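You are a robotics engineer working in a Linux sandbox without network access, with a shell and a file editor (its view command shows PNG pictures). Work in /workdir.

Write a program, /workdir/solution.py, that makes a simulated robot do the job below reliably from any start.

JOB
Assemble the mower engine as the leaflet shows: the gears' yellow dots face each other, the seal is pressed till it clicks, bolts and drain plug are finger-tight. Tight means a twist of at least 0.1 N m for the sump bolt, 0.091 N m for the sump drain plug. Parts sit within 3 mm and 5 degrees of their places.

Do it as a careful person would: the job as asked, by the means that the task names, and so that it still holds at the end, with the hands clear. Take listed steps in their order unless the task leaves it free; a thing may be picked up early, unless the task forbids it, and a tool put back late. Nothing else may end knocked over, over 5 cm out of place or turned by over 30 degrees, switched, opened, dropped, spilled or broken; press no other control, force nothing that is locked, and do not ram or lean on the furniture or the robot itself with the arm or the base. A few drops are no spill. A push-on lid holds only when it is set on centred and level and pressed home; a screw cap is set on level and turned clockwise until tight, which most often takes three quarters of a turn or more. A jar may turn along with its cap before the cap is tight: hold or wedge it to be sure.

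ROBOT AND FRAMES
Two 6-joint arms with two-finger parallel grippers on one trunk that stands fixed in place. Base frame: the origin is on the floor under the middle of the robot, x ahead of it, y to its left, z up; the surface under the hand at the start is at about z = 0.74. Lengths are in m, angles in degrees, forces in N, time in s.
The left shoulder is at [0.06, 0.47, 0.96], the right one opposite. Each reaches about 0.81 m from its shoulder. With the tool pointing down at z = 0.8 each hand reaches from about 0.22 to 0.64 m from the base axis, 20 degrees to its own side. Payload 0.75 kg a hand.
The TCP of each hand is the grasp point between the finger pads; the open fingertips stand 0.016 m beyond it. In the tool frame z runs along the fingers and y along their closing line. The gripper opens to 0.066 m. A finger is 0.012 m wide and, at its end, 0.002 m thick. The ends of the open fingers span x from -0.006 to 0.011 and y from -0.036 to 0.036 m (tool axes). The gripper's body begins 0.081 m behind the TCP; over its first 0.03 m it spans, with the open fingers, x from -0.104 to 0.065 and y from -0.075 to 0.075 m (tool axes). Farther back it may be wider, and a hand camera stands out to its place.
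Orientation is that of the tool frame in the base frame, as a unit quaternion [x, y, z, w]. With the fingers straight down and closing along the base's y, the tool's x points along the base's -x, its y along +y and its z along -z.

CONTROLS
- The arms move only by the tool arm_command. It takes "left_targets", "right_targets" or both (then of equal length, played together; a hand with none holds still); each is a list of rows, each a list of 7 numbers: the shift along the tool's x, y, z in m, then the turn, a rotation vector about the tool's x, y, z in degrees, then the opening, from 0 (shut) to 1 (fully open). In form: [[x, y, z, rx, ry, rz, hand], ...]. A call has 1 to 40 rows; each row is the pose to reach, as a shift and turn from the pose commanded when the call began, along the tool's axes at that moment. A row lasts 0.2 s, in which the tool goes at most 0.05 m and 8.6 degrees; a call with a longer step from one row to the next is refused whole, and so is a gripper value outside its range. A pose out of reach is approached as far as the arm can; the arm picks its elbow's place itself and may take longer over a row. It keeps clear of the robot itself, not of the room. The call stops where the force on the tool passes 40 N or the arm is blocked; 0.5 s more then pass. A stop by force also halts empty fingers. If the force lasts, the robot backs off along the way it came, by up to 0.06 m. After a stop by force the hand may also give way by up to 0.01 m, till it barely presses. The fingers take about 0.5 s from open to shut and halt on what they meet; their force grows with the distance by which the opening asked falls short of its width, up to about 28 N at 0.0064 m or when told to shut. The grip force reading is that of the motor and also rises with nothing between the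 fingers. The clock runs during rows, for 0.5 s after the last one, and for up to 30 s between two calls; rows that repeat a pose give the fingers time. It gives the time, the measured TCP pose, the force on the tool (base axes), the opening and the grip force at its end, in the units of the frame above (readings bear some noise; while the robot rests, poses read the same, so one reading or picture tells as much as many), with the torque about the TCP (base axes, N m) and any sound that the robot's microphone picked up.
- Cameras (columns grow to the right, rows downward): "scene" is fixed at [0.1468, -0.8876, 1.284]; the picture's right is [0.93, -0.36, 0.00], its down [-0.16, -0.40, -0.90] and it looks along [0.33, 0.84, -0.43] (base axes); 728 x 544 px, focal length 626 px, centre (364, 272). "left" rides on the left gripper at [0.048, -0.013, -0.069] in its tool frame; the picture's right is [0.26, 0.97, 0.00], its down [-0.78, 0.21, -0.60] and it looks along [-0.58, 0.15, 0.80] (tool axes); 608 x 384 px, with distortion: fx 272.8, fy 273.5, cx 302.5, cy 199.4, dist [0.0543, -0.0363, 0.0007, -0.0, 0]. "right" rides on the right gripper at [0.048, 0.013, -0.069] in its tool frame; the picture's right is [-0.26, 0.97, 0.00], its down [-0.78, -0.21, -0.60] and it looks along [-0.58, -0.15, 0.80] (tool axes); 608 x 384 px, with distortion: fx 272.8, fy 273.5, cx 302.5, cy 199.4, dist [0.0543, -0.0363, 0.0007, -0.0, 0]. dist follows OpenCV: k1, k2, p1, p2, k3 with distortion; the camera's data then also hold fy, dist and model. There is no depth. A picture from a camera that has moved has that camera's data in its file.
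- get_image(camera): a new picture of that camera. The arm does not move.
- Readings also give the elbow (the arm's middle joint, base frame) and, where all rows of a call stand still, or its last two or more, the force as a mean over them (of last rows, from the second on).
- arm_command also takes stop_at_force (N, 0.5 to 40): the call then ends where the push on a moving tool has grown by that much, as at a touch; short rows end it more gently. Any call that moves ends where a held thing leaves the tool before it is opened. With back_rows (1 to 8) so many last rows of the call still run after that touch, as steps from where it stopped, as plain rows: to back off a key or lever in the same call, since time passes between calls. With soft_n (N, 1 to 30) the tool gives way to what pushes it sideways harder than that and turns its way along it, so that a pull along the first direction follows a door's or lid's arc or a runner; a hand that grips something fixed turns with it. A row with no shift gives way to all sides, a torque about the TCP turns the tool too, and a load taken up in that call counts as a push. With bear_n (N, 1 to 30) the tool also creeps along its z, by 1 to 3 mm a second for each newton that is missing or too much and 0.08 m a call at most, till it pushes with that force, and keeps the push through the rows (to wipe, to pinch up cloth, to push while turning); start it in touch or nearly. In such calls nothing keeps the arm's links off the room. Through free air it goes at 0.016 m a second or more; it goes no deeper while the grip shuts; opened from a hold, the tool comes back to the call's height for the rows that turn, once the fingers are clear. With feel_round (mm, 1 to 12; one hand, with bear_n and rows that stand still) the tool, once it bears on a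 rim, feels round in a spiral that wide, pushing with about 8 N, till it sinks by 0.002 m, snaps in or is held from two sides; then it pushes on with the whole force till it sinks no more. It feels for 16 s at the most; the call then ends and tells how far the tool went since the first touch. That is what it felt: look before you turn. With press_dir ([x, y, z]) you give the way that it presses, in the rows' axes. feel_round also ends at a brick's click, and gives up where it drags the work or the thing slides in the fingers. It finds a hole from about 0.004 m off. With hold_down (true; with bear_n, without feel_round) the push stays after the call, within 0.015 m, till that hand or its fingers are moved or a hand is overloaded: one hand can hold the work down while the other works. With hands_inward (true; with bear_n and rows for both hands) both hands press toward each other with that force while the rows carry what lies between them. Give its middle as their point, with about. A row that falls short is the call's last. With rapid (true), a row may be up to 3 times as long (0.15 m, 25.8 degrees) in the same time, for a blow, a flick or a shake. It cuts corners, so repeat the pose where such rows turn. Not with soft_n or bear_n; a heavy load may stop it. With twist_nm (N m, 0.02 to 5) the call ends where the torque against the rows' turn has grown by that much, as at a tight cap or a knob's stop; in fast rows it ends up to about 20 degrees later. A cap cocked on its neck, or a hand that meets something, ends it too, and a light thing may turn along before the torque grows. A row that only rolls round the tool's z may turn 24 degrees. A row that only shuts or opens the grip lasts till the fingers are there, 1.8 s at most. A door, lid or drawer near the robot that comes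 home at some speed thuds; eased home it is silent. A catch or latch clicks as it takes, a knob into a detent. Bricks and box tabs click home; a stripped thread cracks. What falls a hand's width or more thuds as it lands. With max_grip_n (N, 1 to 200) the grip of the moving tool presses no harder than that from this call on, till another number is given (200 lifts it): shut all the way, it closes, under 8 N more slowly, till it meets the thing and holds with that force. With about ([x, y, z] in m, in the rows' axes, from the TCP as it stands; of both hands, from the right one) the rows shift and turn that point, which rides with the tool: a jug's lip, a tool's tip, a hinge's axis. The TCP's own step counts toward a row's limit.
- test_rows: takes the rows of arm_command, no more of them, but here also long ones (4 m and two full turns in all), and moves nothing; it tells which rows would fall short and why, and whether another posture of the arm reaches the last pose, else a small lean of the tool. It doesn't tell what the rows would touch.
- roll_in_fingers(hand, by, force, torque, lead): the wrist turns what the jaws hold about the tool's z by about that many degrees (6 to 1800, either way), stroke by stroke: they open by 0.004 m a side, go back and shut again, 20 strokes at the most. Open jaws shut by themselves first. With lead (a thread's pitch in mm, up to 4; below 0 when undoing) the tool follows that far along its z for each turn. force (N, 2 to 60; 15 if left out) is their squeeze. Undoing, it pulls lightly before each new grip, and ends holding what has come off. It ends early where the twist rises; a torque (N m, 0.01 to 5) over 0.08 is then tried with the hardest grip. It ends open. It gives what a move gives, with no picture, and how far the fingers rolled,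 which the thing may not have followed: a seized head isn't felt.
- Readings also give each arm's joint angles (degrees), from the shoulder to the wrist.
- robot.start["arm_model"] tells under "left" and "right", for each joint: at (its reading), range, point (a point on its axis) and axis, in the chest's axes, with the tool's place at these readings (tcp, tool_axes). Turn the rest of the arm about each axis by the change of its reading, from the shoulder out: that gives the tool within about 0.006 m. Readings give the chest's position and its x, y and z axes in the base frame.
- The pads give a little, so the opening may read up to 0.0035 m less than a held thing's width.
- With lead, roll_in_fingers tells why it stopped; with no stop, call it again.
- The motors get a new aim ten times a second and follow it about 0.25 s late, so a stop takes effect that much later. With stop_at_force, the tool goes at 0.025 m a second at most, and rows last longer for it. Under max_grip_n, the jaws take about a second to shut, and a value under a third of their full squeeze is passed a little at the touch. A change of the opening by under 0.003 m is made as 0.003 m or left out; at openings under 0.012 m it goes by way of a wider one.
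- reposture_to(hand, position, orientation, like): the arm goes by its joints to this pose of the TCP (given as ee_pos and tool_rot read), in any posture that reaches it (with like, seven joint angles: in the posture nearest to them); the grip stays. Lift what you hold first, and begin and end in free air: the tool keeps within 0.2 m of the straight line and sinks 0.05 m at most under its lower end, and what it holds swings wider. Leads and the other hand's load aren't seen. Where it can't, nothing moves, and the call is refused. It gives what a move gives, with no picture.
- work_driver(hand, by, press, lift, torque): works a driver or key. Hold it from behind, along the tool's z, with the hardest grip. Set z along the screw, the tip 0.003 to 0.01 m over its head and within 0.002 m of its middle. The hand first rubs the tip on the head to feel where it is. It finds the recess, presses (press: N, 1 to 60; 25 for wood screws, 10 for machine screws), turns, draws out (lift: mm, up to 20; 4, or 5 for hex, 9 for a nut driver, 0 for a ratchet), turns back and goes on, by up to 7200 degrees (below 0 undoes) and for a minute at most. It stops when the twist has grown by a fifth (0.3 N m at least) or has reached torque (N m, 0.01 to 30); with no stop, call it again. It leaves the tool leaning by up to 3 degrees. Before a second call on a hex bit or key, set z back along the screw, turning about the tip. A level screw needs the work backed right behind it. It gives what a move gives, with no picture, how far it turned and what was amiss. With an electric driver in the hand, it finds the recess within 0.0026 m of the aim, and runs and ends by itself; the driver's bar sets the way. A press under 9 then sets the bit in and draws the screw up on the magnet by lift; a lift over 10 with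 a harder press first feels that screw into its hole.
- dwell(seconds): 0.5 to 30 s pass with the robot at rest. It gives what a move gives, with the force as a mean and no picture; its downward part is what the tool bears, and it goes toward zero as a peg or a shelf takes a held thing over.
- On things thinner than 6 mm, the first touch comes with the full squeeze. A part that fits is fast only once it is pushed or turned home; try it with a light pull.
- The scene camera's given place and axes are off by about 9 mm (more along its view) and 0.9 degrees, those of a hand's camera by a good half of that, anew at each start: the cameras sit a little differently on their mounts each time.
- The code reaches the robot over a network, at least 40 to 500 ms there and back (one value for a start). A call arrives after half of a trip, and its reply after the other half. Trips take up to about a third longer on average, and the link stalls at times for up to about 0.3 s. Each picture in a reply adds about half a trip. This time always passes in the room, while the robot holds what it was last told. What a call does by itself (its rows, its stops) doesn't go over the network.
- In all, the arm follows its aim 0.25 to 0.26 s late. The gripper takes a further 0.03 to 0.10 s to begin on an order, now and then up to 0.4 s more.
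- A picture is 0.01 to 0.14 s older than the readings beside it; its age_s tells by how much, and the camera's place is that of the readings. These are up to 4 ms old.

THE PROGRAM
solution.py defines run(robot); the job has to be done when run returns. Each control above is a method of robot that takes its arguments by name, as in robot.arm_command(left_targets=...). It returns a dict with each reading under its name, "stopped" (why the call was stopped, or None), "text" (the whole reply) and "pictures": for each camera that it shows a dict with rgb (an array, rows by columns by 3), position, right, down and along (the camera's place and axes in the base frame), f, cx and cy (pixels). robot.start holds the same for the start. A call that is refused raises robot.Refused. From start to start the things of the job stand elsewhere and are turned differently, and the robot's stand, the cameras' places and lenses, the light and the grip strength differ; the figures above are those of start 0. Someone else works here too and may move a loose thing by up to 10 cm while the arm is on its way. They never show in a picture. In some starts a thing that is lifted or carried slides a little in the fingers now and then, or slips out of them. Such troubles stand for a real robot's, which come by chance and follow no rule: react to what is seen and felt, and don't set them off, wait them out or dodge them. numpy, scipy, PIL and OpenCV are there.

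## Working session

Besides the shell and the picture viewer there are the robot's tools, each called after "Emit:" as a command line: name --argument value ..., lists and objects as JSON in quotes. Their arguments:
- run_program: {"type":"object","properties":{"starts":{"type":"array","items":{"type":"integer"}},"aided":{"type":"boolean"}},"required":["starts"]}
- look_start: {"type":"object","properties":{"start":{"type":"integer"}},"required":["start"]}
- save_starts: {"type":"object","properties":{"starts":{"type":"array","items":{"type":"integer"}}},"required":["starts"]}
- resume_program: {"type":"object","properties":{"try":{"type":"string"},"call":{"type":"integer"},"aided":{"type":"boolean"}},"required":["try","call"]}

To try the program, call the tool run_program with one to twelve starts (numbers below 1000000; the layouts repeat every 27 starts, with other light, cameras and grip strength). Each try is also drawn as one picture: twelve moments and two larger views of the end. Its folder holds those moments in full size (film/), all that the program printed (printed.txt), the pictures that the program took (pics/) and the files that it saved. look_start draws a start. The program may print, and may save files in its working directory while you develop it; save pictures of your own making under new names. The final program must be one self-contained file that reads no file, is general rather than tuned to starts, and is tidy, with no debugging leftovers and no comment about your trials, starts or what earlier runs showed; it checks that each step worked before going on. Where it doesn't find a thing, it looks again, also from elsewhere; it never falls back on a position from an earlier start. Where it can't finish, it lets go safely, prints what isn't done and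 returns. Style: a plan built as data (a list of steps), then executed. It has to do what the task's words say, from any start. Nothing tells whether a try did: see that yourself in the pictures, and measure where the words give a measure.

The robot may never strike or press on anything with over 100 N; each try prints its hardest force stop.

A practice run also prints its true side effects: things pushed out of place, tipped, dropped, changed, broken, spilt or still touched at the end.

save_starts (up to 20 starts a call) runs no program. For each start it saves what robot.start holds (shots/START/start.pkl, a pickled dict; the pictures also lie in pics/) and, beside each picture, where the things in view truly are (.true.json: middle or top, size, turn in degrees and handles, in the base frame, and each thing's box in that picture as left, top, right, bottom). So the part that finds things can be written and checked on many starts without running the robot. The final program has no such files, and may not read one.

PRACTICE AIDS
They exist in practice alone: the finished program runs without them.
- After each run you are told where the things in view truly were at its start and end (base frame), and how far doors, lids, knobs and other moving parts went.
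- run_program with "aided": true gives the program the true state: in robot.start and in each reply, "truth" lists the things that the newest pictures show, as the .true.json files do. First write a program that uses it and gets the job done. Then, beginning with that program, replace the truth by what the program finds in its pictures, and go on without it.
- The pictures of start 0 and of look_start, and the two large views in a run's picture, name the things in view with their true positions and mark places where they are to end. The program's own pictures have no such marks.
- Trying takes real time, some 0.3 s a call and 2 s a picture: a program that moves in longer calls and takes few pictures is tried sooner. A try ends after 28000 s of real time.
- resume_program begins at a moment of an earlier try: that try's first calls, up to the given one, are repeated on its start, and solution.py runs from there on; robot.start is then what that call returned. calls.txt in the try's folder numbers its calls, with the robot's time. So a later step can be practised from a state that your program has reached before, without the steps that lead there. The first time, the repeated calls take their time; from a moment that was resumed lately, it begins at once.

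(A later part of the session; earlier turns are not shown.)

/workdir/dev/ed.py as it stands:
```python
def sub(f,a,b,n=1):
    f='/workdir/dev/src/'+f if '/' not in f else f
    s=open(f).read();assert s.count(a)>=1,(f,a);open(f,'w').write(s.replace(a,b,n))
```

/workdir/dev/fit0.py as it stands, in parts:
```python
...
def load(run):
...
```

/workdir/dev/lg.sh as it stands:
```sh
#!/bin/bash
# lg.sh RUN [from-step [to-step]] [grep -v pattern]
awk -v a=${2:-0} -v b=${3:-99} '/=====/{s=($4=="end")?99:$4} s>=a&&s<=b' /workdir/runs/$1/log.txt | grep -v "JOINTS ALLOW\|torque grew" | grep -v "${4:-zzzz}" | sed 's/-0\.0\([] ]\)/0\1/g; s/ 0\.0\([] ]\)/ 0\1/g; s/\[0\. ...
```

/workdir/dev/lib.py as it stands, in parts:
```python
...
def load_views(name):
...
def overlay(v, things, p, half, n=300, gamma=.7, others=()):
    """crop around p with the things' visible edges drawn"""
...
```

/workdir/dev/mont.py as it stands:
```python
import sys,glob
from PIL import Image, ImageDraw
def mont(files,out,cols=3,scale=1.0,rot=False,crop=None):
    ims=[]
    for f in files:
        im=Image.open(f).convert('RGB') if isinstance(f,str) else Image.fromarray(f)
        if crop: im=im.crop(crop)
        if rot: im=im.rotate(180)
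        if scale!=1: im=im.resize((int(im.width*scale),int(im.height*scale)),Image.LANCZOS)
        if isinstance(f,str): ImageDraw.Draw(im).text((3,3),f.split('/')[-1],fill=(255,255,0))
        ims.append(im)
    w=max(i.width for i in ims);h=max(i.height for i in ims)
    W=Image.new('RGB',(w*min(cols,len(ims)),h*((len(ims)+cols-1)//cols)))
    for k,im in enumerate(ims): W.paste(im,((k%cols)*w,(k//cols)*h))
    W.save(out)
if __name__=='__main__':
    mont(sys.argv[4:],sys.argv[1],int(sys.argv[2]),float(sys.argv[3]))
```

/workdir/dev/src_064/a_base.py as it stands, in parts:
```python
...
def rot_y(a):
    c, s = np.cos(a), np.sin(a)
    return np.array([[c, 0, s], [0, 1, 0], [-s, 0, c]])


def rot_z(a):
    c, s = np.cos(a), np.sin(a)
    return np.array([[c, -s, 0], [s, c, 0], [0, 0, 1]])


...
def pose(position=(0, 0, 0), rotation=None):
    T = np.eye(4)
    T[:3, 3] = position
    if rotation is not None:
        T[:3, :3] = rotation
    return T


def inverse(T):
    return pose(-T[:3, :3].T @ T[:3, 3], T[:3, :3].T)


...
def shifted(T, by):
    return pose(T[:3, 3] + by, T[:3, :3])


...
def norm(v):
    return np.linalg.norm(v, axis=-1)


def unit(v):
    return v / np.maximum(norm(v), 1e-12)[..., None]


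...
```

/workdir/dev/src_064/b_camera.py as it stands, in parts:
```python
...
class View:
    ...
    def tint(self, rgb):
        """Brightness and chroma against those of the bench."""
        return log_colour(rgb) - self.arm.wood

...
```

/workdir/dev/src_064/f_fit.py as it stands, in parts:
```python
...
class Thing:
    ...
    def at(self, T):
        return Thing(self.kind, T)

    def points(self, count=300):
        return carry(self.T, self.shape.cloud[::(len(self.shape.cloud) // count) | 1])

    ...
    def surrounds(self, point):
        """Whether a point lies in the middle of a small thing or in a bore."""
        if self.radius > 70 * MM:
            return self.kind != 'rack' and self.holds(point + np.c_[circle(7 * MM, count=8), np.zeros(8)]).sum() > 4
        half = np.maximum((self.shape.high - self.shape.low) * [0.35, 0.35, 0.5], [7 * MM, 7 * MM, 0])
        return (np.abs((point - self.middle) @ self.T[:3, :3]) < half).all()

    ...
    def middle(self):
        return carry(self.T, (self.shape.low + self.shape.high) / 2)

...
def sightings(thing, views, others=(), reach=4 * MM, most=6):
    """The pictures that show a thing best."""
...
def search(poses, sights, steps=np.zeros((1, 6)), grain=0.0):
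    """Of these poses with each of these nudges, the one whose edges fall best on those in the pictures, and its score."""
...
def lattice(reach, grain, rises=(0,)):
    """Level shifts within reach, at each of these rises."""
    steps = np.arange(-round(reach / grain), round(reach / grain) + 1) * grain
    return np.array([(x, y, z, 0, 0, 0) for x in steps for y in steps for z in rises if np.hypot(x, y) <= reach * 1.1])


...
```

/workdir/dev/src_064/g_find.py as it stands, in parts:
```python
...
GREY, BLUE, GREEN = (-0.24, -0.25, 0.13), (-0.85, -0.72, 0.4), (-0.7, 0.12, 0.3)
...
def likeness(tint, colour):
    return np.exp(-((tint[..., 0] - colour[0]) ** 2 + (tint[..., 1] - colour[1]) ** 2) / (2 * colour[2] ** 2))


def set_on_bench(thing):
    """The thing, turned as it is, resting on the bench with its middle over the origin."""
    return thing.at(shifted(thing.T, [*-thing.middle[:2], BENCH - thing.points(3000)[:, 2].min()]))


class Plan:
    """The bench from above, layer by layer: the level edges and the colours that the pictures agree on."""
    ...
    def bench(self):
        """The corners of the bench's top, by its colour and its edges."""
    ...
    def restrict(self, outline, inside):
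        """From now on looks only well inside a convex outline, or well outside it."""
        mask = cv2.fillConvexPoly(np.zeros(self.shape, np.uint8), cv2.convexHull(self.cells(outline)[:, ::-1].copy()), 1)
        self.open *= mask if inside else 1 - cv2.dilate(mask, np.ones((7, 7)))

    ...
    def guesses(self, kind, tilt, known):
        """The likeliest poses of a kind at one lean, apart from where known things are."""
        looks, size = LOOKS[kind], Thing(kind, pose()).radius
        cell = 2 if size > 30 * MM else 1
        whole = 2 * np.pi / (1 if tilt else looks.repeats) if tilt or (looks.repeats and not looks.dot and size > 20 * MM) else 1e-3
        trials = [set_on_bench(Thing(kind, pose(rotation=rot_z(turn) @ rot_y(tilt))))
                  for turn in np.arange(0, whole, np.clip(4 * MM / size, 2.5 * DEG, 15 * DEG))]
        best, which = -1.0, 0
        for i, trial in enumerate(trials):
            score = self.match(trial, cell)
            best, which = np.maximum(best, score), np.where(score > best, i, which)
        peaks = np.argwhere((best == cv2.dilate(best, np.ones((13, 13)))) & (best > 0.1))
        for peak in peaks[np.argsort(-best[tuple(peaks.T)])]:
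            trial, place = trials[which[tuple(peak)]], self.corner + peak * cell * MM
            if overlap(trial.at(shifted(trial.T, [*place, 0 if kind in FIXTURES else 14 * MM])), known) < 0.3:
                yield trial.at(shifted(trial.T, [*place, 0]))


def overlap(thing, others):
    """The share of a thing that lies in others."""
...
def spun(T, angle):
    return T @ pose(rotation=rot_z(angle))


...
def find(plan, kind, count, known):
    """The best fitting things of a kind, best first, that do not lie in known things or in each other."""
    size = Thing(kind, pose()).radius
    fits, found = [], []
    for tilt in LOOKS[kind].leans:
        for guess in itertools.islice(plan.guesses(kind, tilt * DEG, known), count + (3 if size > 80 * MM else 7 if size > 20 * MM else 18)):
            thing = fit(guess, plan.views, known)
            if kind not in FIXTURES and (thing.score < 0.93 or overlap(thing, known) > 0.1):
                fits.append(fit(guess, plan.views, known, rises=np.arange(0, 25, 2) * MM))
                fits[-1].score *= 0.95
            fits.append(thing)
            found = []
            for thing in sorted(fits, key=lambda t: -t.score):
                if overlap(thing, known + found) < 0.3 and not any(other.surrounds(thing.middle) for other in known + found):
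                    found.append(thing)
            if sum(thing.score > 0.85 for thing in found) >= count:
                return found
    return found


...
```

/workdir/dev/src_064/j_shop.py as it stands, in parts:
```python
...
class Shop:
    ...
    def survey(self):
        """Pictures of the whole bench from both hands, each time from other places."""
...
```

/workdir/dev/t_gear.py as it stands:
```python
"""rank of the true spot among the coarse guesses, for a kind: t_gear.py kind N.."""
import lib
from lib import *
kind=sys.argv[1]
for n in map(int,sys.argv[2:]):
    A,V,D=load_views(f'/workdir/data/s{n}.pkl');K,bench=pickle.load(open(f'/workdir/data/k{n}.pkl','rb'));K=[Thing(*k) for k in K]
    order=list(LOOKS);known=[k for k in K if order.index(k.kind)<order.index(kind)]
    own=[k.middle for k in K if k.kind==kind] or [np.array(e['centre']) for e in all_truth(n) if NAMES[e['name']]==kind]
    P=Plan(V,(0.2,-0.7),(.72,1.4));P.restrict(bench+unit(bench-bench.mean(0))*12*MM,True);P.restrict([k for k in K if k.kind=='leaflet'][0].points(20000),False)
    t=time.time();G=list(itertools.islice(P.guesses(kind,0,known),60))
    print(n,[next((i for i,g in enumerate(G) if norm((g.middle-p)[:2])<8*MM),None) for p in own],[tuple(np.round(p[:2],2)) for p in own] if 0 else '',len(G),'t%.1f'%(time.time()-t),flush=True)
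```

```bash
cd /workdir/dev; python - <<'X'
from ed import sub
sub('g_find.py','''    return np.exp(-((tint[..., 0] - colour[0]) ** 2 + (tint[..., 1] - colour[1]) ** 2) / (2 * colour[2] ** 2))
''','''    u, v = tint[..., 0] - colour[0], tint[..., 1] - colour[1]
    # Bare metal may mirror a bluish light.
    bluish = np.clip(-0.4 * u - 0.92 * v, 0, 0.15 * (colour is GREY))
    return np.exp(-((u + 0.4 * bluish) ** 2 + (v + 0.92 * bluish) ** 2) / (2 * colour[2] ** 2))
''')
sub('g_find.py','''        whole = 2 * np.pi / (1 if tilt else looks.repeats) if tilt or (looks.repeats and not looks.dot and size > 20 * MM) else 1e-3
        trials = [set_on_bench(Thing(kind, pose(rotation=rot_z(turn) @ rot_y(tilt))))
                  for turn in np.arange(0, whole, np.clip(4 * MM / size, 2.5 * DEG, 15 * DEG))]
''','''        if looks.dot and not tilt:
            turns = np.arange(3) * 1.35 / looks.dot
        elif tilt or (looks.repeats and size > 20 * MM):
            turns = np.arange(0, 2 * np.pi / (1 if tilt else looks.repeats), np.clip(4 * MM / size, 2.5 * DEG, 15 * DEG))
        else:
            turns = [0.0]
        trials = [set_on_bench(Thing(kind, pose(rotation=rot_z(turn) @ rot_y(tilt)))) for turn in turns]
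''')
sub('g_find.py','7 if size > 20 * MM else 18','12 if size > 20 * MM else 20')
X
OMP_NUM_THREADS=1 python t_gear.py 'timing gear' 109 128 40 34; cd ..; W=150 dev/lg.sh 064_start128 0 0 'haul\|bear \|stock\|stroke\|move' | head -30;  W=150 dev/lg.sh 064_start109 0 0 'haul\|bear \|stock\|stroke\|move' | head -24
```

```text
109 [None]  60 t2.0
128 [0]  60 t2.0
40 [0]  60 t2.1
34 [0]  60 t2.1
75 ready 21
75 ===== 0 timing gear real 478 cpu 82
76 gauge timing gear [-0.5 0 -3.0 0 0.0 -8.0] -3.00 0.00 #1
76 stand left 0.50 0.00
79 gauge timing gear [-0.5 -0.1 20.6 0 0 -8.3] 20.55 0.39 #2
79 stand left 2.25 0.00
81 gauge timing gear [0 -0.2 68.9 0 0.1 2.7] 68.88 0.44 #3
81 TROUBLE the timing gear does not show in its place
153 found
154 gauge timing gear [-0.5 0 -3.0 0 0.0 -8.0] -3.00 0.00 #4
154 stand left 0.51 0.00
157 gauge timing gear [0.1 -0.4 15.4 0 0 -3.4] 15.42 0.37 #5
157 stand left 2.30 0.00
159 gauge timing gear [-0.1 -0.2 41.9 0 0 6.3] 41.95 0.49 #6
159 TROUBLE the timing gear does not show in its place
231 found
232 gauge timing gear [-0.5 0 -3.0 0 0.0 -8.0] -3.00 0.00 #7
232 stand left 0.52 0.00
235 gauge timing gear [0 0 23.2 0 0 6.0] 23.22 0.39 #8
235 stand left 3.64 0.00
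237 gauge timing gear [0.6 0.1 68.0 0 0 8.8] 68.00 0.57 #9
237 TROUBLE the timing gear does not show in its place
309 found
310 gauge timing gear [-0.5 0 -3.0 0 0.0 -8.0] -3.00 0.00 #10
310 stand left 0.85 0.00
313 gauge timing gear [0.4 -0.2 22.4 0 0 3.4] 22.36 0.34 #11
313 stand left 4.79 0.00
315 gauge timing gear [-0.1 -0.2 42.2 0 0.0 -0.2] 42.17 0.49 #12
315 TROUBLE the timing gear does not show in its place
387 found
75 ready 21 (camshaft 0.85) (dowel 0.76) (dowel 0.71)
75 ===== 0 timing gear real 507 cpu 102
76 gauge timing gear [-0.5 0 -3.0 0 0.0 -8.0] -3.00 0.00 #1
76 stand left 0.50 0.00
79 gauge timing gear [0.2 0.6 26.5 0 0.0 -5.1] 26.54 0.42 #2
79 stand left 2.26 0.00
81 gauge timing gear [0 -0.3 41.9 0 0 0.6] 41.88 0.53 #3
81 TROUBLE the timing gear does not show in its place
153 found (dowel [664.8 -212.6 750.1] 0.00 0.79) (dowel [334.3 470.2 750.0] 0.00 0.77)
154 gauge timing gear [-0.5 0 -3.0 0 0.0 -8.0] -3.00 0.00 #4
154 stand left 0.51 0.00
157 gauge timing gear [0.4 0 21.2 0 0 -3.9] 21.22 0.41 #5
157 stand left 2.29 0.00
159 gauge timing gear [0.1 -0.3 42.2 -0.1 0 0.4] 42.15 0.50 #6
159 TROUBLE the timing gear does not show in its place
231 found (dowel [334.5 470.6 749.6] 0.00 0.71)
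232 gauge timing gear [-0.5 0 -3.0 0 0.0 -8.0] -3.00 0.00 #7
232 stand left 0.52 0.00
235 gauge timing gear [-0.1 0.3 27.3 0 0.0 -5.5] 27.28 0.40 #8
235 stand left 3.84 0.00
237 gauge timing gear [0.1 -0.4 41.8 0 0 -1.3] 41.84 0.55 #9
237 TROUBLE the timing gear does not show in its place
309 found (timing gear [277.7 -20.9 747.3] 0.44 0.88) (dowel [277.1 35.1 750.2] 0.00 0.89)
309 pick timing gear left 1.61 H(4,0,0) 0.44
```

```bash
cd /workdir; W=150 dev/lg.sh 064_start122 2 2 'haul\|bear \|stock\|move' | head -90
```

```text
173 ===== 2 governor gear real 786 cpu 80
173 rake with 22.60 now inf right 22.14 H(40.3,0,0)
177 recognise bolt [-0.3 0.6 0 -1.8 0.4 0.7] 1.19 #19
183 at grip [0.1 0.3 -0.7 0 -0.1 0.2]
184 recognise bolt [0.7 -0.4 0.1 -0.7 0.2 0] 1.26 #20
185 shut 13.30 33.20 [-0.8 0 0.7 -17.7 -0.1 3.1]
187 measure bolt [0 0.2 0 0.1 -0.2 0] 1.11 13.30 #21
188 STOPPED stopped in row 7 (right hand): the held thing left the tool; the commanded pose is now the measured one
188 TROUBLE the right arm was stopped on its way
189 measure bolt [0 0 0.0 0 0.0 0] 0.00 0.00 #22
263 found (bolt [357.9 -109.9 746.0] 83.57 0.96)
263 rake with 22.49 now inf left 18.87 H(40.3,0,0)
266 recognise bolt [0.3 1.0 0 1.8 -1.7 -0.4] 1.25 #23
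273 at grip [-1.2 -0.6 0.3 0.3 0.2 0]
274 recognise bolt [-0.2 -0.3 0.2 -0.3 0.3 0] 1.36 #24
275 shut 15.40 33.20 [0.2 0 -0.8 -15.6 -0.4 -9.1]
277 measure bolt [0.2 0.1 -2.4 -0.3 1.7 0] 1.12 15.40 #25
279 measure bolt [0.3 0.1 -2.6 -0.4 1.7 0] 1.13 15.40 #26
281 slid? 0.82 0.94 [0.5 0.4 -0.5 -0.4 9.2 -0.3]
281 measure bolt [0.3 0 -0.7 -0.1 1.0 0] 0.82 15.40 #27
283 measure bolt [0.3 0.3 0.3 -0.7 0.7 0] 0.90 15.40 #28
283 stroke of 17.46 [596.7 84.0 740.4] [15.0 56.0 0] 27.93 34.00
292 behind [0.1 0 -1.2 0 0 0.2] [0.5 -0.4 -0.4] #29
294 raked [0.9 5.0 -1.0 0.4 -0.1 0.3] [7.2 -4.9 -2.0] #30
296 slid? 0.84 0.97 [-1.8 0.3 1.4 -1.1 -3.4 -0.1]
296 measure bolt [-1.8 0.3 1.4 -1.1 -3.4 -0.1] 0.97 15.40 #31
298 slid? 0.84 1.03 [-2.0 0.6 3.0 -0.8 -3.0 0]
298 measure bolt [-2.0 0.6 3.0 -0.8 -3.0 0] 1.03 15.40 #32
312 sought [617.5 159.0 749.4] #33
312 TROUBLE the governor gear has rolled away
313 measure bolt [0.3 -0.1 -0.2 -0.1 0.2 0] 1.25 15.40 #34
317 measure bolt [0 0.1 -0.4 -0.2 0.3 0] 1.27 15.40 #35
320 down [-0.9 1.2 -0.2 0.1 0.4 -0.1]
395 found
396 gauge governor gear [-0.5 0 -3.0 0 0.0 0] -3.00 0.00 #36
396 stand left 0.50 0.00
399 gauge governor gear [0.5 0 3.2 0 0 0.1] 3.19 0.46 #37
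399 stand left 2.38 0.00
401 gauge governor gear [0.6 -0.1 3.1 0 0.0 0.4] 3.09 0.49 #38
401 TROUBLE the governor gear does not show in its place
473 found
474 gauge governor gear [-0.5 0 -3.0 0 0.0 0] -3.00 0.00 #39
474 stand left 0.51 0.00
477 gauge governor gear [-0.5 0.1 10.1 0 0 -1.1] 10.11 0.47 #40
477 stand left 2.64 0.00
479 gauge governor gear [0.6 0 20.8 0 0 0.1] 20.75 0.48 #41
479 TROUBLE the governor gear does not show in its place
551 found
552 gauge governor gear [-0.5 0 -3.0 0 0.0 0] -3.00 0.00 #42
552 stand left 0.56 0.00
555 gauge governor gear [0 -0.5 8.5 0 0 -0.5] 8.54 0.45 #43
555 stand left 4.04 0.00
557 gauge governor gear [-0.1 -0.6 -2.1 0 0 0.3] -2.14 0.44 #44
557 TROUBLE the governor gear does not show in its place
629 found
630 gauge governor gear [-0.5 0 -3.0 0 0.0 0] -3.00 0.00 #45
630 stand left 1.02 0.00
633 gauge governor gear [0 -0.5 -2.4 0 0 -0.3] -2.39 0.45 #46
633 stand left 4.94 0.00
635 gauge governor gear [0.3 -0.4 -3.5 0 0.0 -0.7] -3.45 0.48 #47
635 TROUBLE the governor gear does not show in its place
635 FAIL the governor gear could not be fitted
```

```bash
cd /workdir/dev; export OMP_NUM_THREADS=1; (python t_find.py 109 > /tmp/a.txt 2>&1 &) ; python t_find.py 122 128; cat /tmp/a.txt; grep -n "def governor" -A16 src/e_shapes.py; grep -n "governor" src/e_shapes.py; grep "at the end" ../runs/064_start122/*.txt | head -2; ls ../runs/064_start122/
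```

```text
== start 122
camshaft      0.99(0.57 0.98) z5 l0 
  t50 22 bench 0.600 x 1.000
== start 128
dowel         1.09(0.71 0.49) z-0 l0 ?(0.28,0.55)  0.93(0.61 0.98) z0 l0   | 0.82(0.53 0.96) z0 l0 
  t48 22 bench 0.600 x 1.000
== start 109
camshaft      0.85(0.49 0.95) z5 l0   | 0.52(0.30 0.83) z11 l131 ?(0.43,0.05)
dowel         1.00(0.65 0.99) z0 l0   0.76(0.49 0.90) z0 l0   | 0.71(0.49 0.90) z5 l4 ?(0.56,0.06)
  t86 22 bench 0.600 x 1.000
218:def governor():
219-    shape = Shape(26).lathe(tube(3.2, 22.5, 0, 8), shown=False).line(teeth(30, 22.5), 8).lathe(tube(3.2, 6.3, 8, 10.6))
220-    return shape.prism(box(9, 18.5, -5, 5), 8, 19).prism(box(-18.5, -9, -5, 5), 8, 19).done()
221-
222-
223-def leaflet():
224-    shape = Shape(215).prism(box(0, 193, -210, 210), 0, 2)
225-    for x in range(8, 150, 4):
226-        within = shape.covered(box(x - 6, x + 4, -210, 210))
227-        shape.top[within] = x * 1.73
228-    return shape.done()
229-
230-
231-def rack():
232-    shape = Shape(132).prism(box(-37.5, 37.5, -128, 128), 0, 16).prism(box(5.5, 37.5, -33, 128), 16, 32).bore(7.5, (0, -94.5), 16, 5)
233-    for y in (5, 47, 89):
234-        shape.bore(5.7, (-20.5, y), 16, 5)
218:def governor():
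250:        'crankcase': crankcase(), 'gasket': gasket(), 'cover': cover(), 'camshaft': camshaft(), 'governor gear': governor(),
calls.txt
film
film.png
known1.pkl
known10.pkl
known2.pkl
known3.pkl
known4.pkl
known5.pkl
known6.pkl
known7.pkl
known8.pkl
known9.pkl
log.txt
pics
printed.txt
s0.pkl
s1.pkl
s10.pkl
s11.pkl
s12.pkl
s13.pkl
s14.pkl
s15.pkl
s16.pkl
s17.pkl
s2.pkl
s3.pkl
s4.pkl
s5.pkl
s6.pkl
s7.pkl
s8.pkl
s9.pkl
solution.py
survey1.pkl
survey10.pkl
survey2.pkl
survey3.pkl
survey4.pkl
survey5.pkl
survey6.pkl
survey7.pkl
survey8.pkl
survey9.pkl
texts.txt
trace.txt
v
```

```bash
cd /workdir/dev; cat > t_see.py <<'X'
"""t_see.py survey.pkl:known.pkl:kind:x:y ... -> crops of the best views at this spot with the fit there"""
from lib import *
ims=[]
for a in sys.argv[1:]:
    s,kind,x,y=a.split(':')[:4]
    f=(f'/workdir/data/s{s}.pkl',f'/workdir/data/k{s}.pkl') if s.isdigit() else tuple('/workdir/runs/%s/%s%s.pkl'%(s.split('/')[0],w,s.split('/')[1]) for w in('survey','known'))
    A,V,D=load_views(f[0]);K=[Thing(*k) for k in pickle.load(open(f[1],'rb'))[0]]
    p=np.array([float(x),float(y)]);K=[k for k in K if not(k.kind==kind and norm(k.middle[:2]-p)<.03)]
    t=set_on_bench(Thing(kind,pose()));t.T[:2,3]+=p
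    F=max((fit(t.at(spun(t.T,r)),V,K,12*MM) for r in (np.arange(0,180,15)*DEG if kind=='governor gear' else [0])),key=lambda f:f.score);F=fit(F,V,K)
    S=sightings(F,V,K);print(a,(F.middle/MM).round(1),'%.2f'%F.score,np.round(F.parts,2),[(int(s.count),round(search([F.T],[s])[1],2),round(s.pixel/MM,2)) for s in S])
    for i,s in enumerate(S[:4]): ims.append(overlay(s.view,[F] if i%2 else [],F.middle,max(F.radius*2,.03),260,others=K))
    ims+=[np.zeros((260,260,3),np.uint8)]*(4-len(S[:4]))
mont(ims,'/workdir/v/a.png',4)
X
export OMP_NUM_THREADS=1; python t_see.py 128:dowel:0.28:0.55 109:dowel:0.277:0.035 109:dowel:0.665:-0.212 "064_start122/3:governor gear:0.617:0.159"
```

```text
128:dowel:0.28:0.55 [276.5 546.2 749.6] 1.10 [0.72 0.49] [(57, np.float64(0.82), np.float64(0.92)), (53, np.float64(0.83), np.float64(0.95)), (51, np.float64(0.86), np.float64(1.08)), (78, np.float64(0.39), np.float64(1.4))]
109:dowel:0.277:0.035 [276.9  35.1 750. ] 1.00 [0.65 0.99] [(83, np.float64(0.62), np.float64(0.98)), (65, np.float64(0.65), np.float64(1.07)), (83, np.float64(0.64), np.float64(0.98)), (85, np.float64(0.61), np.float64(1.1)), (88, np.float64(0.71), np.float64(0.86)), (86, np.float64(0.67), np.float64(1.12))]
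109:dowel:0.665:-0.212 [ 664.9 -212.8  750.5] 0.76 [0.49 0.89] [(82, np.float64(0.53), np.float64(0.96)), (82, np.float64(0.48), np.float64(1.15)), (83, np.float64(0.45), np.float64(1.19)), (89, np.float64(0.54), np.float64(1.18)), (90, np.float64(0.54), np.float64(1.48)), (54, np.float64(0.41), np.float64(1.25))]
064_start122/3:governor gear:0.617:0.159 [598.1 164.6 749.4] 0.45 [0.2  0.51] [(96, np.float64(0.21), np.float64(1.02)), (93, np.float64(0.18), np.float64(1.14)), (71, np.float64(0.21), np.float64(1.04)), (61, np.float64(0.15), np.float64(1.02)), (50, np.float64(0.22), np.float64(1.11)), (82, np.float64(0.21), np.float64(1.15))]
```

View /workdir/v/a.png

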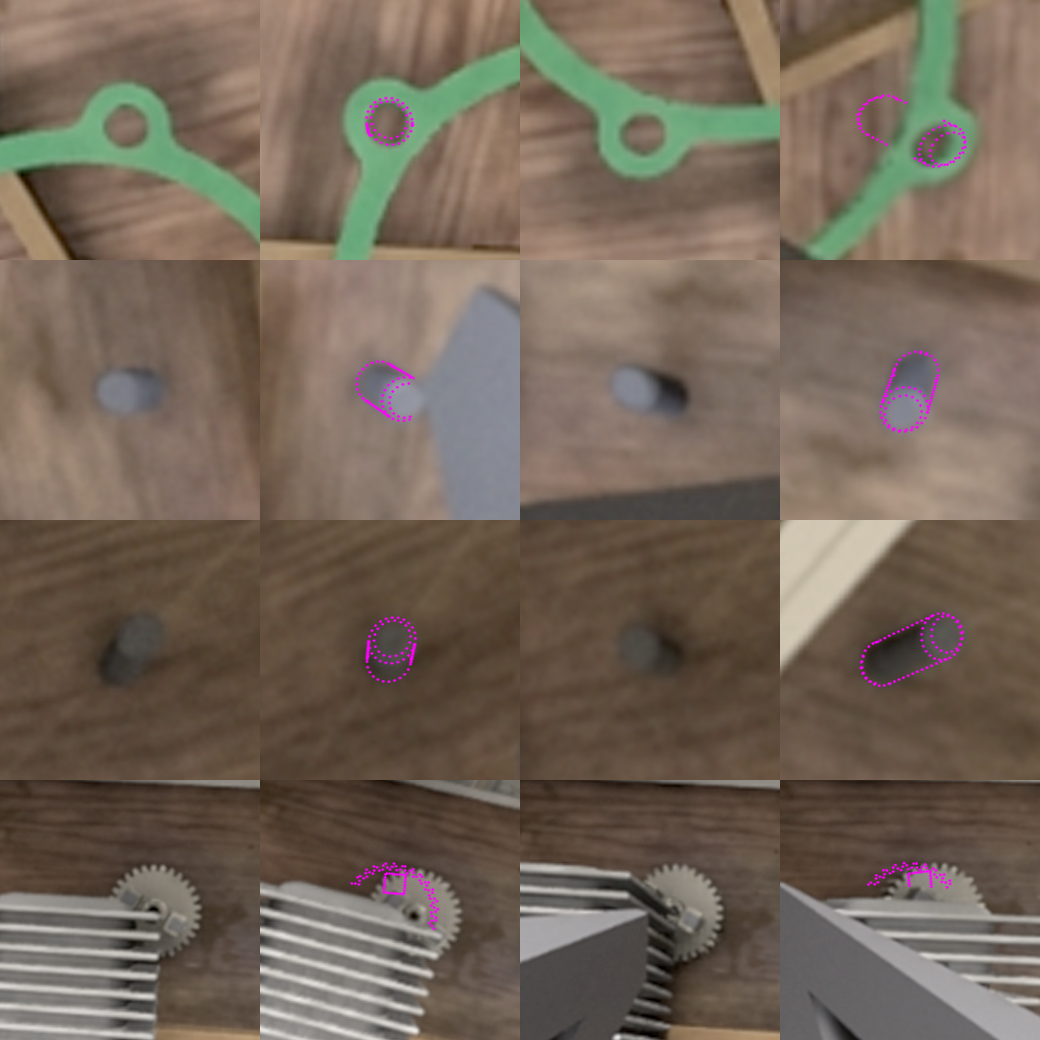

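```bash
cd /workdir/dev; export OMP_NUM_THREADS=1; python - <<'X'
from ed import sub
sub('f_fit.py','''        if self.radius > 70 * MM:
            return''','''        if self.radius > 70 * MM:
            point = np.r_[point[:2], self.middle[2]] if self.kind == 'gasket' else point
            return''')
X
python - <<'X'
from lib import *
for sv in (3,4):
  A,V,D=load_views(f'/workdir/runs/064_start122/survey{sv}.pkl');K,bench=pickle.load(open(f'/workdir/runs/064_start122/known{sv}.pkl','rb'));K=[Thing(*k) for k in K];kind='governor gear'
  K=[k for k in K if k.kind!=kind]
  t=set_on_bench(Thing(kind,pose()));t.T[:2,3]+=(.61,.155)
  S=sightings(t,V,K,30*MM)
  T,sc=search([spun(t.T,r) for r in np.arange(0,180,3)*DEG],S,lattice(20*MM,1*MM),MM)
  F=fit(t.at(T),V,K);print(F.middle/MM,F.score,F.parts,overlap(F,K),overlap(F.at(shifted(F.T,UP*14*MM)),K),[(k.kind,k.middle/MM) for k in K if k.kind=='crankcase'])
  P=Plan(V,(0.2,-0.7),(.72,1.4));P.restrict(bench+unit(bench-bench.mean(0))*12*MM,True);P.restrict([k for k in K if k.kind=='leaflet'][0].points(20000),False)
  G=list(itertools.islice(P.guesses(kind,0,K),100));print([(i,(g.middle[:2]/MM).round()) for i,g in enumerate(G) if norm((g.middle-F.middle)[:2])<25*MM])
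  print(inverse([k for k in K if k.kind=='crankcase'][0].T)@np.r_[F.middle,1]/MM)
X
grep -n "def crankcase" -A24 src/e_shapes.py
```

```text
[598.06 152.55 749.37] 0.8871023525250991 (np.float64(0.3991960586362946), np.float64(0.6509921595151581)) 0.3841059602649007 0.3841059602649007 [('crankcase', array([476.9 , 167.02, 812.82]))]
[]
[ 156.86  -39.83    9.55 1000.  ]
[597.57 152.37 749.66] 0.8095987655918846 (np.float64(0.36431944451634807), np.float64(0.6376638306576777)) 0.39072847682119205 0.39072847682119205 [('crankcase', array([476.9 , 167.02, 812.82]))]
[]
[ 156.36  -40.      9.84 1000.  ]
182:def crankcase():
183-    shape = flange(16, RIM, True).prism(box(-93, 99, -127, 81), 0, 16, shown='').prism(belt(WALL, 0), 16, 20, shown='')
184-    shape.prism(box(57, 165, -32, 32), 0, 66, shown='').prism(box(87, 154, -44, 44), 0, 71, shown='')
185-    shape.prism(belt([(-3, 0, 38), (22, 0, 18)], 0), 20, 58, shown='')
186-    shape.lathe([(0, 58), (15, 58), (15, 61.6), (11, 61.6), (11, 117.9), (9, 119.9), (9, 142.9), (6.9, 146), (0, 146)])
187-    shape.lathe(tube(7.15, 12.2, 20, 39), CAM_AT)
188-    shape.lathe([(0, 20), (8, 20), (8, 62.8), (3, 62.8), (3, 84.5), (2, 86.5), (0, 86.5)], GOVERNOR_AT)
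189-    for at in DOWELS_AT + BOLTS_AT:
190-        shape.bore(5.2 if at in DOWELS_AT else 4.25, at, RIM, 58)
191-    return shape.done()
192-
193-
194-def gasket():
195-    shape = flange(0, 1.8, True)
196-    for at in DOWELS_AT + BOLTS_AT:
197-        shape.bore(5.6 if at in DOWELS_AT else 4.8, at, 1.8)
198-    return shape.done()
199-
200-
201-def cover():
202-    shape = flange(0, 24.7, False, 'top foot').lathe(tube(0, 10, 24.7, 32.6), CAM_AT).lathe(tube(0, 11.3, 24.7, 30.3), PLUG_AT)
203-    shape.lathe([(0, 24.7), (23, 24.7), (23, 40.2), (18.3, 40.2), (17.7, 34.5), (0, 34.5)])
204-    for at in BOLTS_AT:
205-        shape.bore(4.47, at, 24.7)
206-    return shape.bore(11.4, (0, 0), 34.5).bore(6.15, PLUG_AT, 30.3).done()
```

```bash
cd /workdir; W=170 dev/lg.sh 064_start134 6 7 'haul\|stock\|move' | head -150
```

```text
442 ===== 6 dowel real 1537 cpu 109
442 pick dowel right 4.17 H(9.5,0,0) 0.00
446 recognise dowel [0 0.2 0 0.0 0 0.0] 0.94 #51
451 at grip [-0.1 -0.2 -0.6 0.2 -0.4 -0.1]
452 recognise dowel [0.1 -0.2 0 0.0 0 0.0] 1.03 #52
453 shut 8.60 31.70 [-0.3 0 1.1 0 -0.4 0.2]
455 measure dowel [-0.3 -0.2 -0.3 0.1 0.7 0] 0.93 8.60 #53
457 measure dowel [0 0 -0.2 0.1 0.9 0] 0.95 8.60 #54
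459 down [-0.2 -0.4 0 -0.1 -0.1 -0.3]
463 recognise dowel [-0.3 0.4 0 0.0 0 0.0] 1.11 #55
463 pick dowel left 1.17 H(9.5,0,0) 0.00
467 recognise dowel [0.2 -0.3 0 0 0.0 0] 1.16 #56
477 at grip [0.3 -0.9 0.3 0.3 0.2 0]
478 recognise dowel [-0.2 0 0 0 0.0 0] 1.14 #57
479 shut 8.60 31.30 [0 0 -0.2 0 0.2 -0.1]
481 measure dowel [0.3 0.2 -0.3 0 1.3 0] 1.18 8.60 #58
483 slid? 0.88 1.04 [-0.6 -0.4 10.3 0.1 -7.2 -0.1]
483 measure dowel [0.1 -0.1 0.2 0.1 0 0] 0.88 8.60 #59
485 measure dowel [0.2 -0.1 0 0.1 0.8 0] 1.00 8.60 #60
489 over mouth [-0.7 0.7 -2.9 0.3 0.1 -0.5]
490 dipped -3.36 [0.8 0.7 0 0 -0.3 -0.4] [-1.3 0.4 5.1]
491 bear 2 [-0.4 -1.1 0.8 0 0.1 -0.1] [2.8 -2.7 3.3]
492 bear 5 [-0.5 -0.9 0.3 0 0 -0.2] [2.1 -1.4 6.4]
493 bear 8 [-0.8 -0.6 -0.8 0 0 -0.2] [1.6 -2.6 9.1]
495 bear 2 [-0.8 -0.7 0.8 0 0 -0.2] [-0.6 1.2 2.0]
496 bear 5 [-0.7 -0.6 0.7 0 0 -0.2] [1.1 -1.1 8.5]
497 bear 8 [-0.8 -0.6 0.5 0 0 -0.2] [0.6 -0.9 9.8]
498 bear 11 [-0.4 -0.7 -0.9 -0.1 0.1 -0.4] [-0.3 0.2 13.5]
502 seated 0.56 [0.6 0.8 0 -0.2 0.1 0.2] [1.4 -2.1 -0.8]
506 gauge dowel [-0.1 -0.3 1.0 0 0 -40.2] 0.99 1.16 #61
506 stand left 0.00 0.00
509 touched [1.0 -0.6 2.0 0.1 -0.2 0] [0.7 -0.1 4.9]
510 bear 2 [1.0 -0.7 5.0 0 -0.2 -0.1] [3.2 -1.3 3.7]
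511 bear 5 [1.2 -0.5 5.1 -0.1 -0.2 0] [3.9 -3.5 8.3]
512 bear 8 [1.5 -0.5 4.9 -0.2 -0.3 0] [2.1 -2.0 10.5]
513 bear 11 [1.6 -0.2 4.5 -0.2 -0.2 0.1] [1.5 -0.5 14.8]
514 bear 14 [1.7 -0.3 4.5 -0.1 -0.2 0.1] [-0.5 0.4 17.2]
515 bear 17 [1.7 -0.3 4.4 -0.2 -0.2 0] [0.3 -0.1 21.2]
516 bear 20 [1.7 -0.3 4.4 -0.2 -0.2 0] [1.5 -0.1 24.1]
517 bear 23 [1.9 -0.3 4.3 -0.2 -0.1 0.1] [-2.2 1.9 25.2]
518 bear 26 [1.5 -0.8 4.2 0 -0.3 0] [1.5 -1.4 33.4]
518 pressed [1.5 -0.8 1.2 0 -0.3 0] [1.5 -1.4 33.4]
521 gauge dowel [0 -0.4 1.3 0 0 -40.2] 1.34 1.15 #62
521 ===== 7 dowel real 1733 cpu 114
521 pick dowel right 13.26 H(9.5,0,0) 40.00
525 recognise dowel [0.1 -0.3 0 0.0 0 0.0] 0.97 #63
530 at grip [0 0.1 -0.6 0.5 0 0.4]
531 recognise dowel [0.2 0.4 0 0.0 0 0.0] 0.94 #64
532 shut 8.60 32.00 [-0.9 0 0.6 0.2 0 -0.3]
534 slid? 0.66 1.13 [4.4 -0.4 7.5 0.2 16.4 -0.1]
534 measure dowel [4.4 -0.4 7.5 0.2 16.4 -0.1] 1.13 8.60 #65
536 slid? 0.64 1.08 [4.4 -0.6 7.7 0.4 16.4 -0.2]
536 measure dowel [4.4 -0.6 7.7 0.4 16.4 -0.2] 1.08 8.60 #66
539 measure dowel [0.3 0.2 0 0.0 0.5 0] 1.13 8.60 #67
540 over mouth [-0.8 -0.7 -3.6 -0.4 0.5 -0.1]
541 dipped -4.52 [-0.2 0.3 0 0.2 0.2 -0.1] [-2.7 -3.9 5.6]
543 bear 2 [0.9 0.2 1.6 0 -0.3 0.1] [1.5 2.4 3.2]
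544 bear 5 [0.9 -0.1 1.7 0.2 -0.1 0] [2.0 2.6 6.8]
545 bear 8 [0.9 -0.3 2.0 0.2 0.1 -0.1] [1.0 -0.3 11.5]
546 bear 11 [0.8 -0.4 2.0 0.2 0.2 -0.2] [3.1 3.2 15.1]
547 bear 14 [-0.3 -1.4 1.2 0 0.7 -0.3] [-1.2 -3.2 17.4]
548 bear 14 [-0.3 -1.3 1.2 0 0.8 -0.3] [-0.4 -1.7 17.4]
549 bear 17 [-0.1 -1.1 0.5 0.2 0.6 -0.6] [1.9 2.3 20.1]
550 bear 17 [-0.3 -1.0 -0.6 0.1 0.7 -0.6] [2.0 -0.3 19.8]
551 seated 0.50 [-0.2 -0.1 0 -0.1 -0.1 -0.2] [3.5 3.6 -1.3]
555 gauge dowel [0.8 -0.7 3.2 0 0 5.2] 3.23 0.81 #68
555 stand right 2.67 0.00
557 gauge dowel [0.6 -0.7 12.7 0 0.0 5.2] 12.72 0.70 #69
557 stand left 4.51 0.00
561 gauge dowel [0.7 -0.7 6.9 0 0.0 5.2] 6.88 0.64 #70
561 stand right 1.91 4.00
569 touched [0.1 -1.3 4.1 -0.2 0.3 0] [-6.8 -9.1 -0.8]
570 bear 2 [0.2 -1.1 7.0 -0.2 0.3 0] [0 0.8 1.2]
571 bear 5 [-0.7 -2.1 2.2 -0.6 0.5 0] [-2.3 -3.7 2.4]
572 bear 5 [-2.9 0.5 1.7 -0.4 0.4 0.3] [-0.7 0.9 5.1]
573 bear 5 [-4.2 1.2 -1.3 -0.5 0.6 0.5] [0.5 1.8 2.7]
573 pressed [-4.2 1.2 -4.3 -0.5 0.6 0.5] [0.5 1.8 2.7]
576 gauge dowel [-0.1 -0.7 -6.0 0 0 5.2] -5.99 0.79 #71
576 stand left 2.80 0.00
580 gauge dowel [0 -0.5 -3.6 0 0.0 5.2] -3.58 0.53 #72
580 stand right 5.15 0.00
584 gauge dowel [0.3 -0.2 -3.0 0 0.0 5.2] -2.99 0.44 #73
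584 TROUBLE the dowel does not show in its place
657 found (dowel [351.8 -322.2 755.0] 8.10 0.72)
657 pick dowel right 2.67 H(9.5,0,0) 2.61
659 recognise dowel [-3.3 -1.0 0 0 0.0 0] 0.49 #74
659 TROUBLE the dowel is not where it was
732 found
733 gauge dowel [-0.5 0 -3.0 0 0.0 0] -3.00 0.00 #75
733 stand right 0.50 0.00
735 gauge dowel [-0.3 -0.4 -2.3 0 0.0 0] -2.29 0.53 #76
735 stand left 2.33 0.00
739 gauge dowel [0 -0.3 -2.5 0 0.0 0] -2.53 0.46 #77
739 TROUBLE the dowel does not show in its place
811 found (dowel [351.7 -322.5 754.8] 6.76 0.78)
811 pick dowel right 2.85 H(9.5,0,0) 12.07
813 recognise dowel [-1.7 3.2 0 0.0 0 0.0] 0.64 #78
817 at grip [0 -0.6 0.5 -0.1 0 -0.3]
818 recognise dowel [-3.0 12.3 0 0.0 0 0.0] 0.60 #79
818 TROUBLE the dowel is not where it was
891 found
892 gauge dowel [-0.5 0 -3.0 0 0.0 0] -3.00 0.00 #80
892 stand right 0.51 0.00
894 gauge dowel [-0.2 -0.3 -1.9 0 0.0 0] -1.90 0.59 #81
894 stand right 4.34 0.00
896 gauge dowel [-0.1 0.3 -2.9 0 0 0.0] -2.95 0.56 #82
896 TROUBLE the dowel does not show in its place
969 found
969 rake with inf now inf left inf H(40.3,0,0)
971 recognise bolt [0.1 -0.7 0 -0.1 0.1 0.2] 1.11 #83
976 at grip [-0.5 -0.3 -0.5 -0.1 0.3 -0.1]
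977 recognise bolt [0.1 0.2 0.1 -0.4 0.2 0] 1.14 #84
978 shut 13.70 31.80 [-0.6 0 0.4 24.0 -0.2 0]
980 measure bolt [1.0 0 0 0 -0.7 0] 1.12 13.70 #85
982 measure bolt [0.1 0.1 -0.3 0 -0.3 0] 1.07 13.70 #86
986 down [-1.2 -0.6 0.8 -0.4 0.2 -0.1]
990 recognise bolt [-1.1 -0.9 0.1 -1.8 -1.0 -0.2] 1.05 #87
990 pick dowel left inf H(9.5,0,0) 136.37
990 TROUBLE no hand can bring the dowel to its place
990 FAIL the dowel could not be fitted
```

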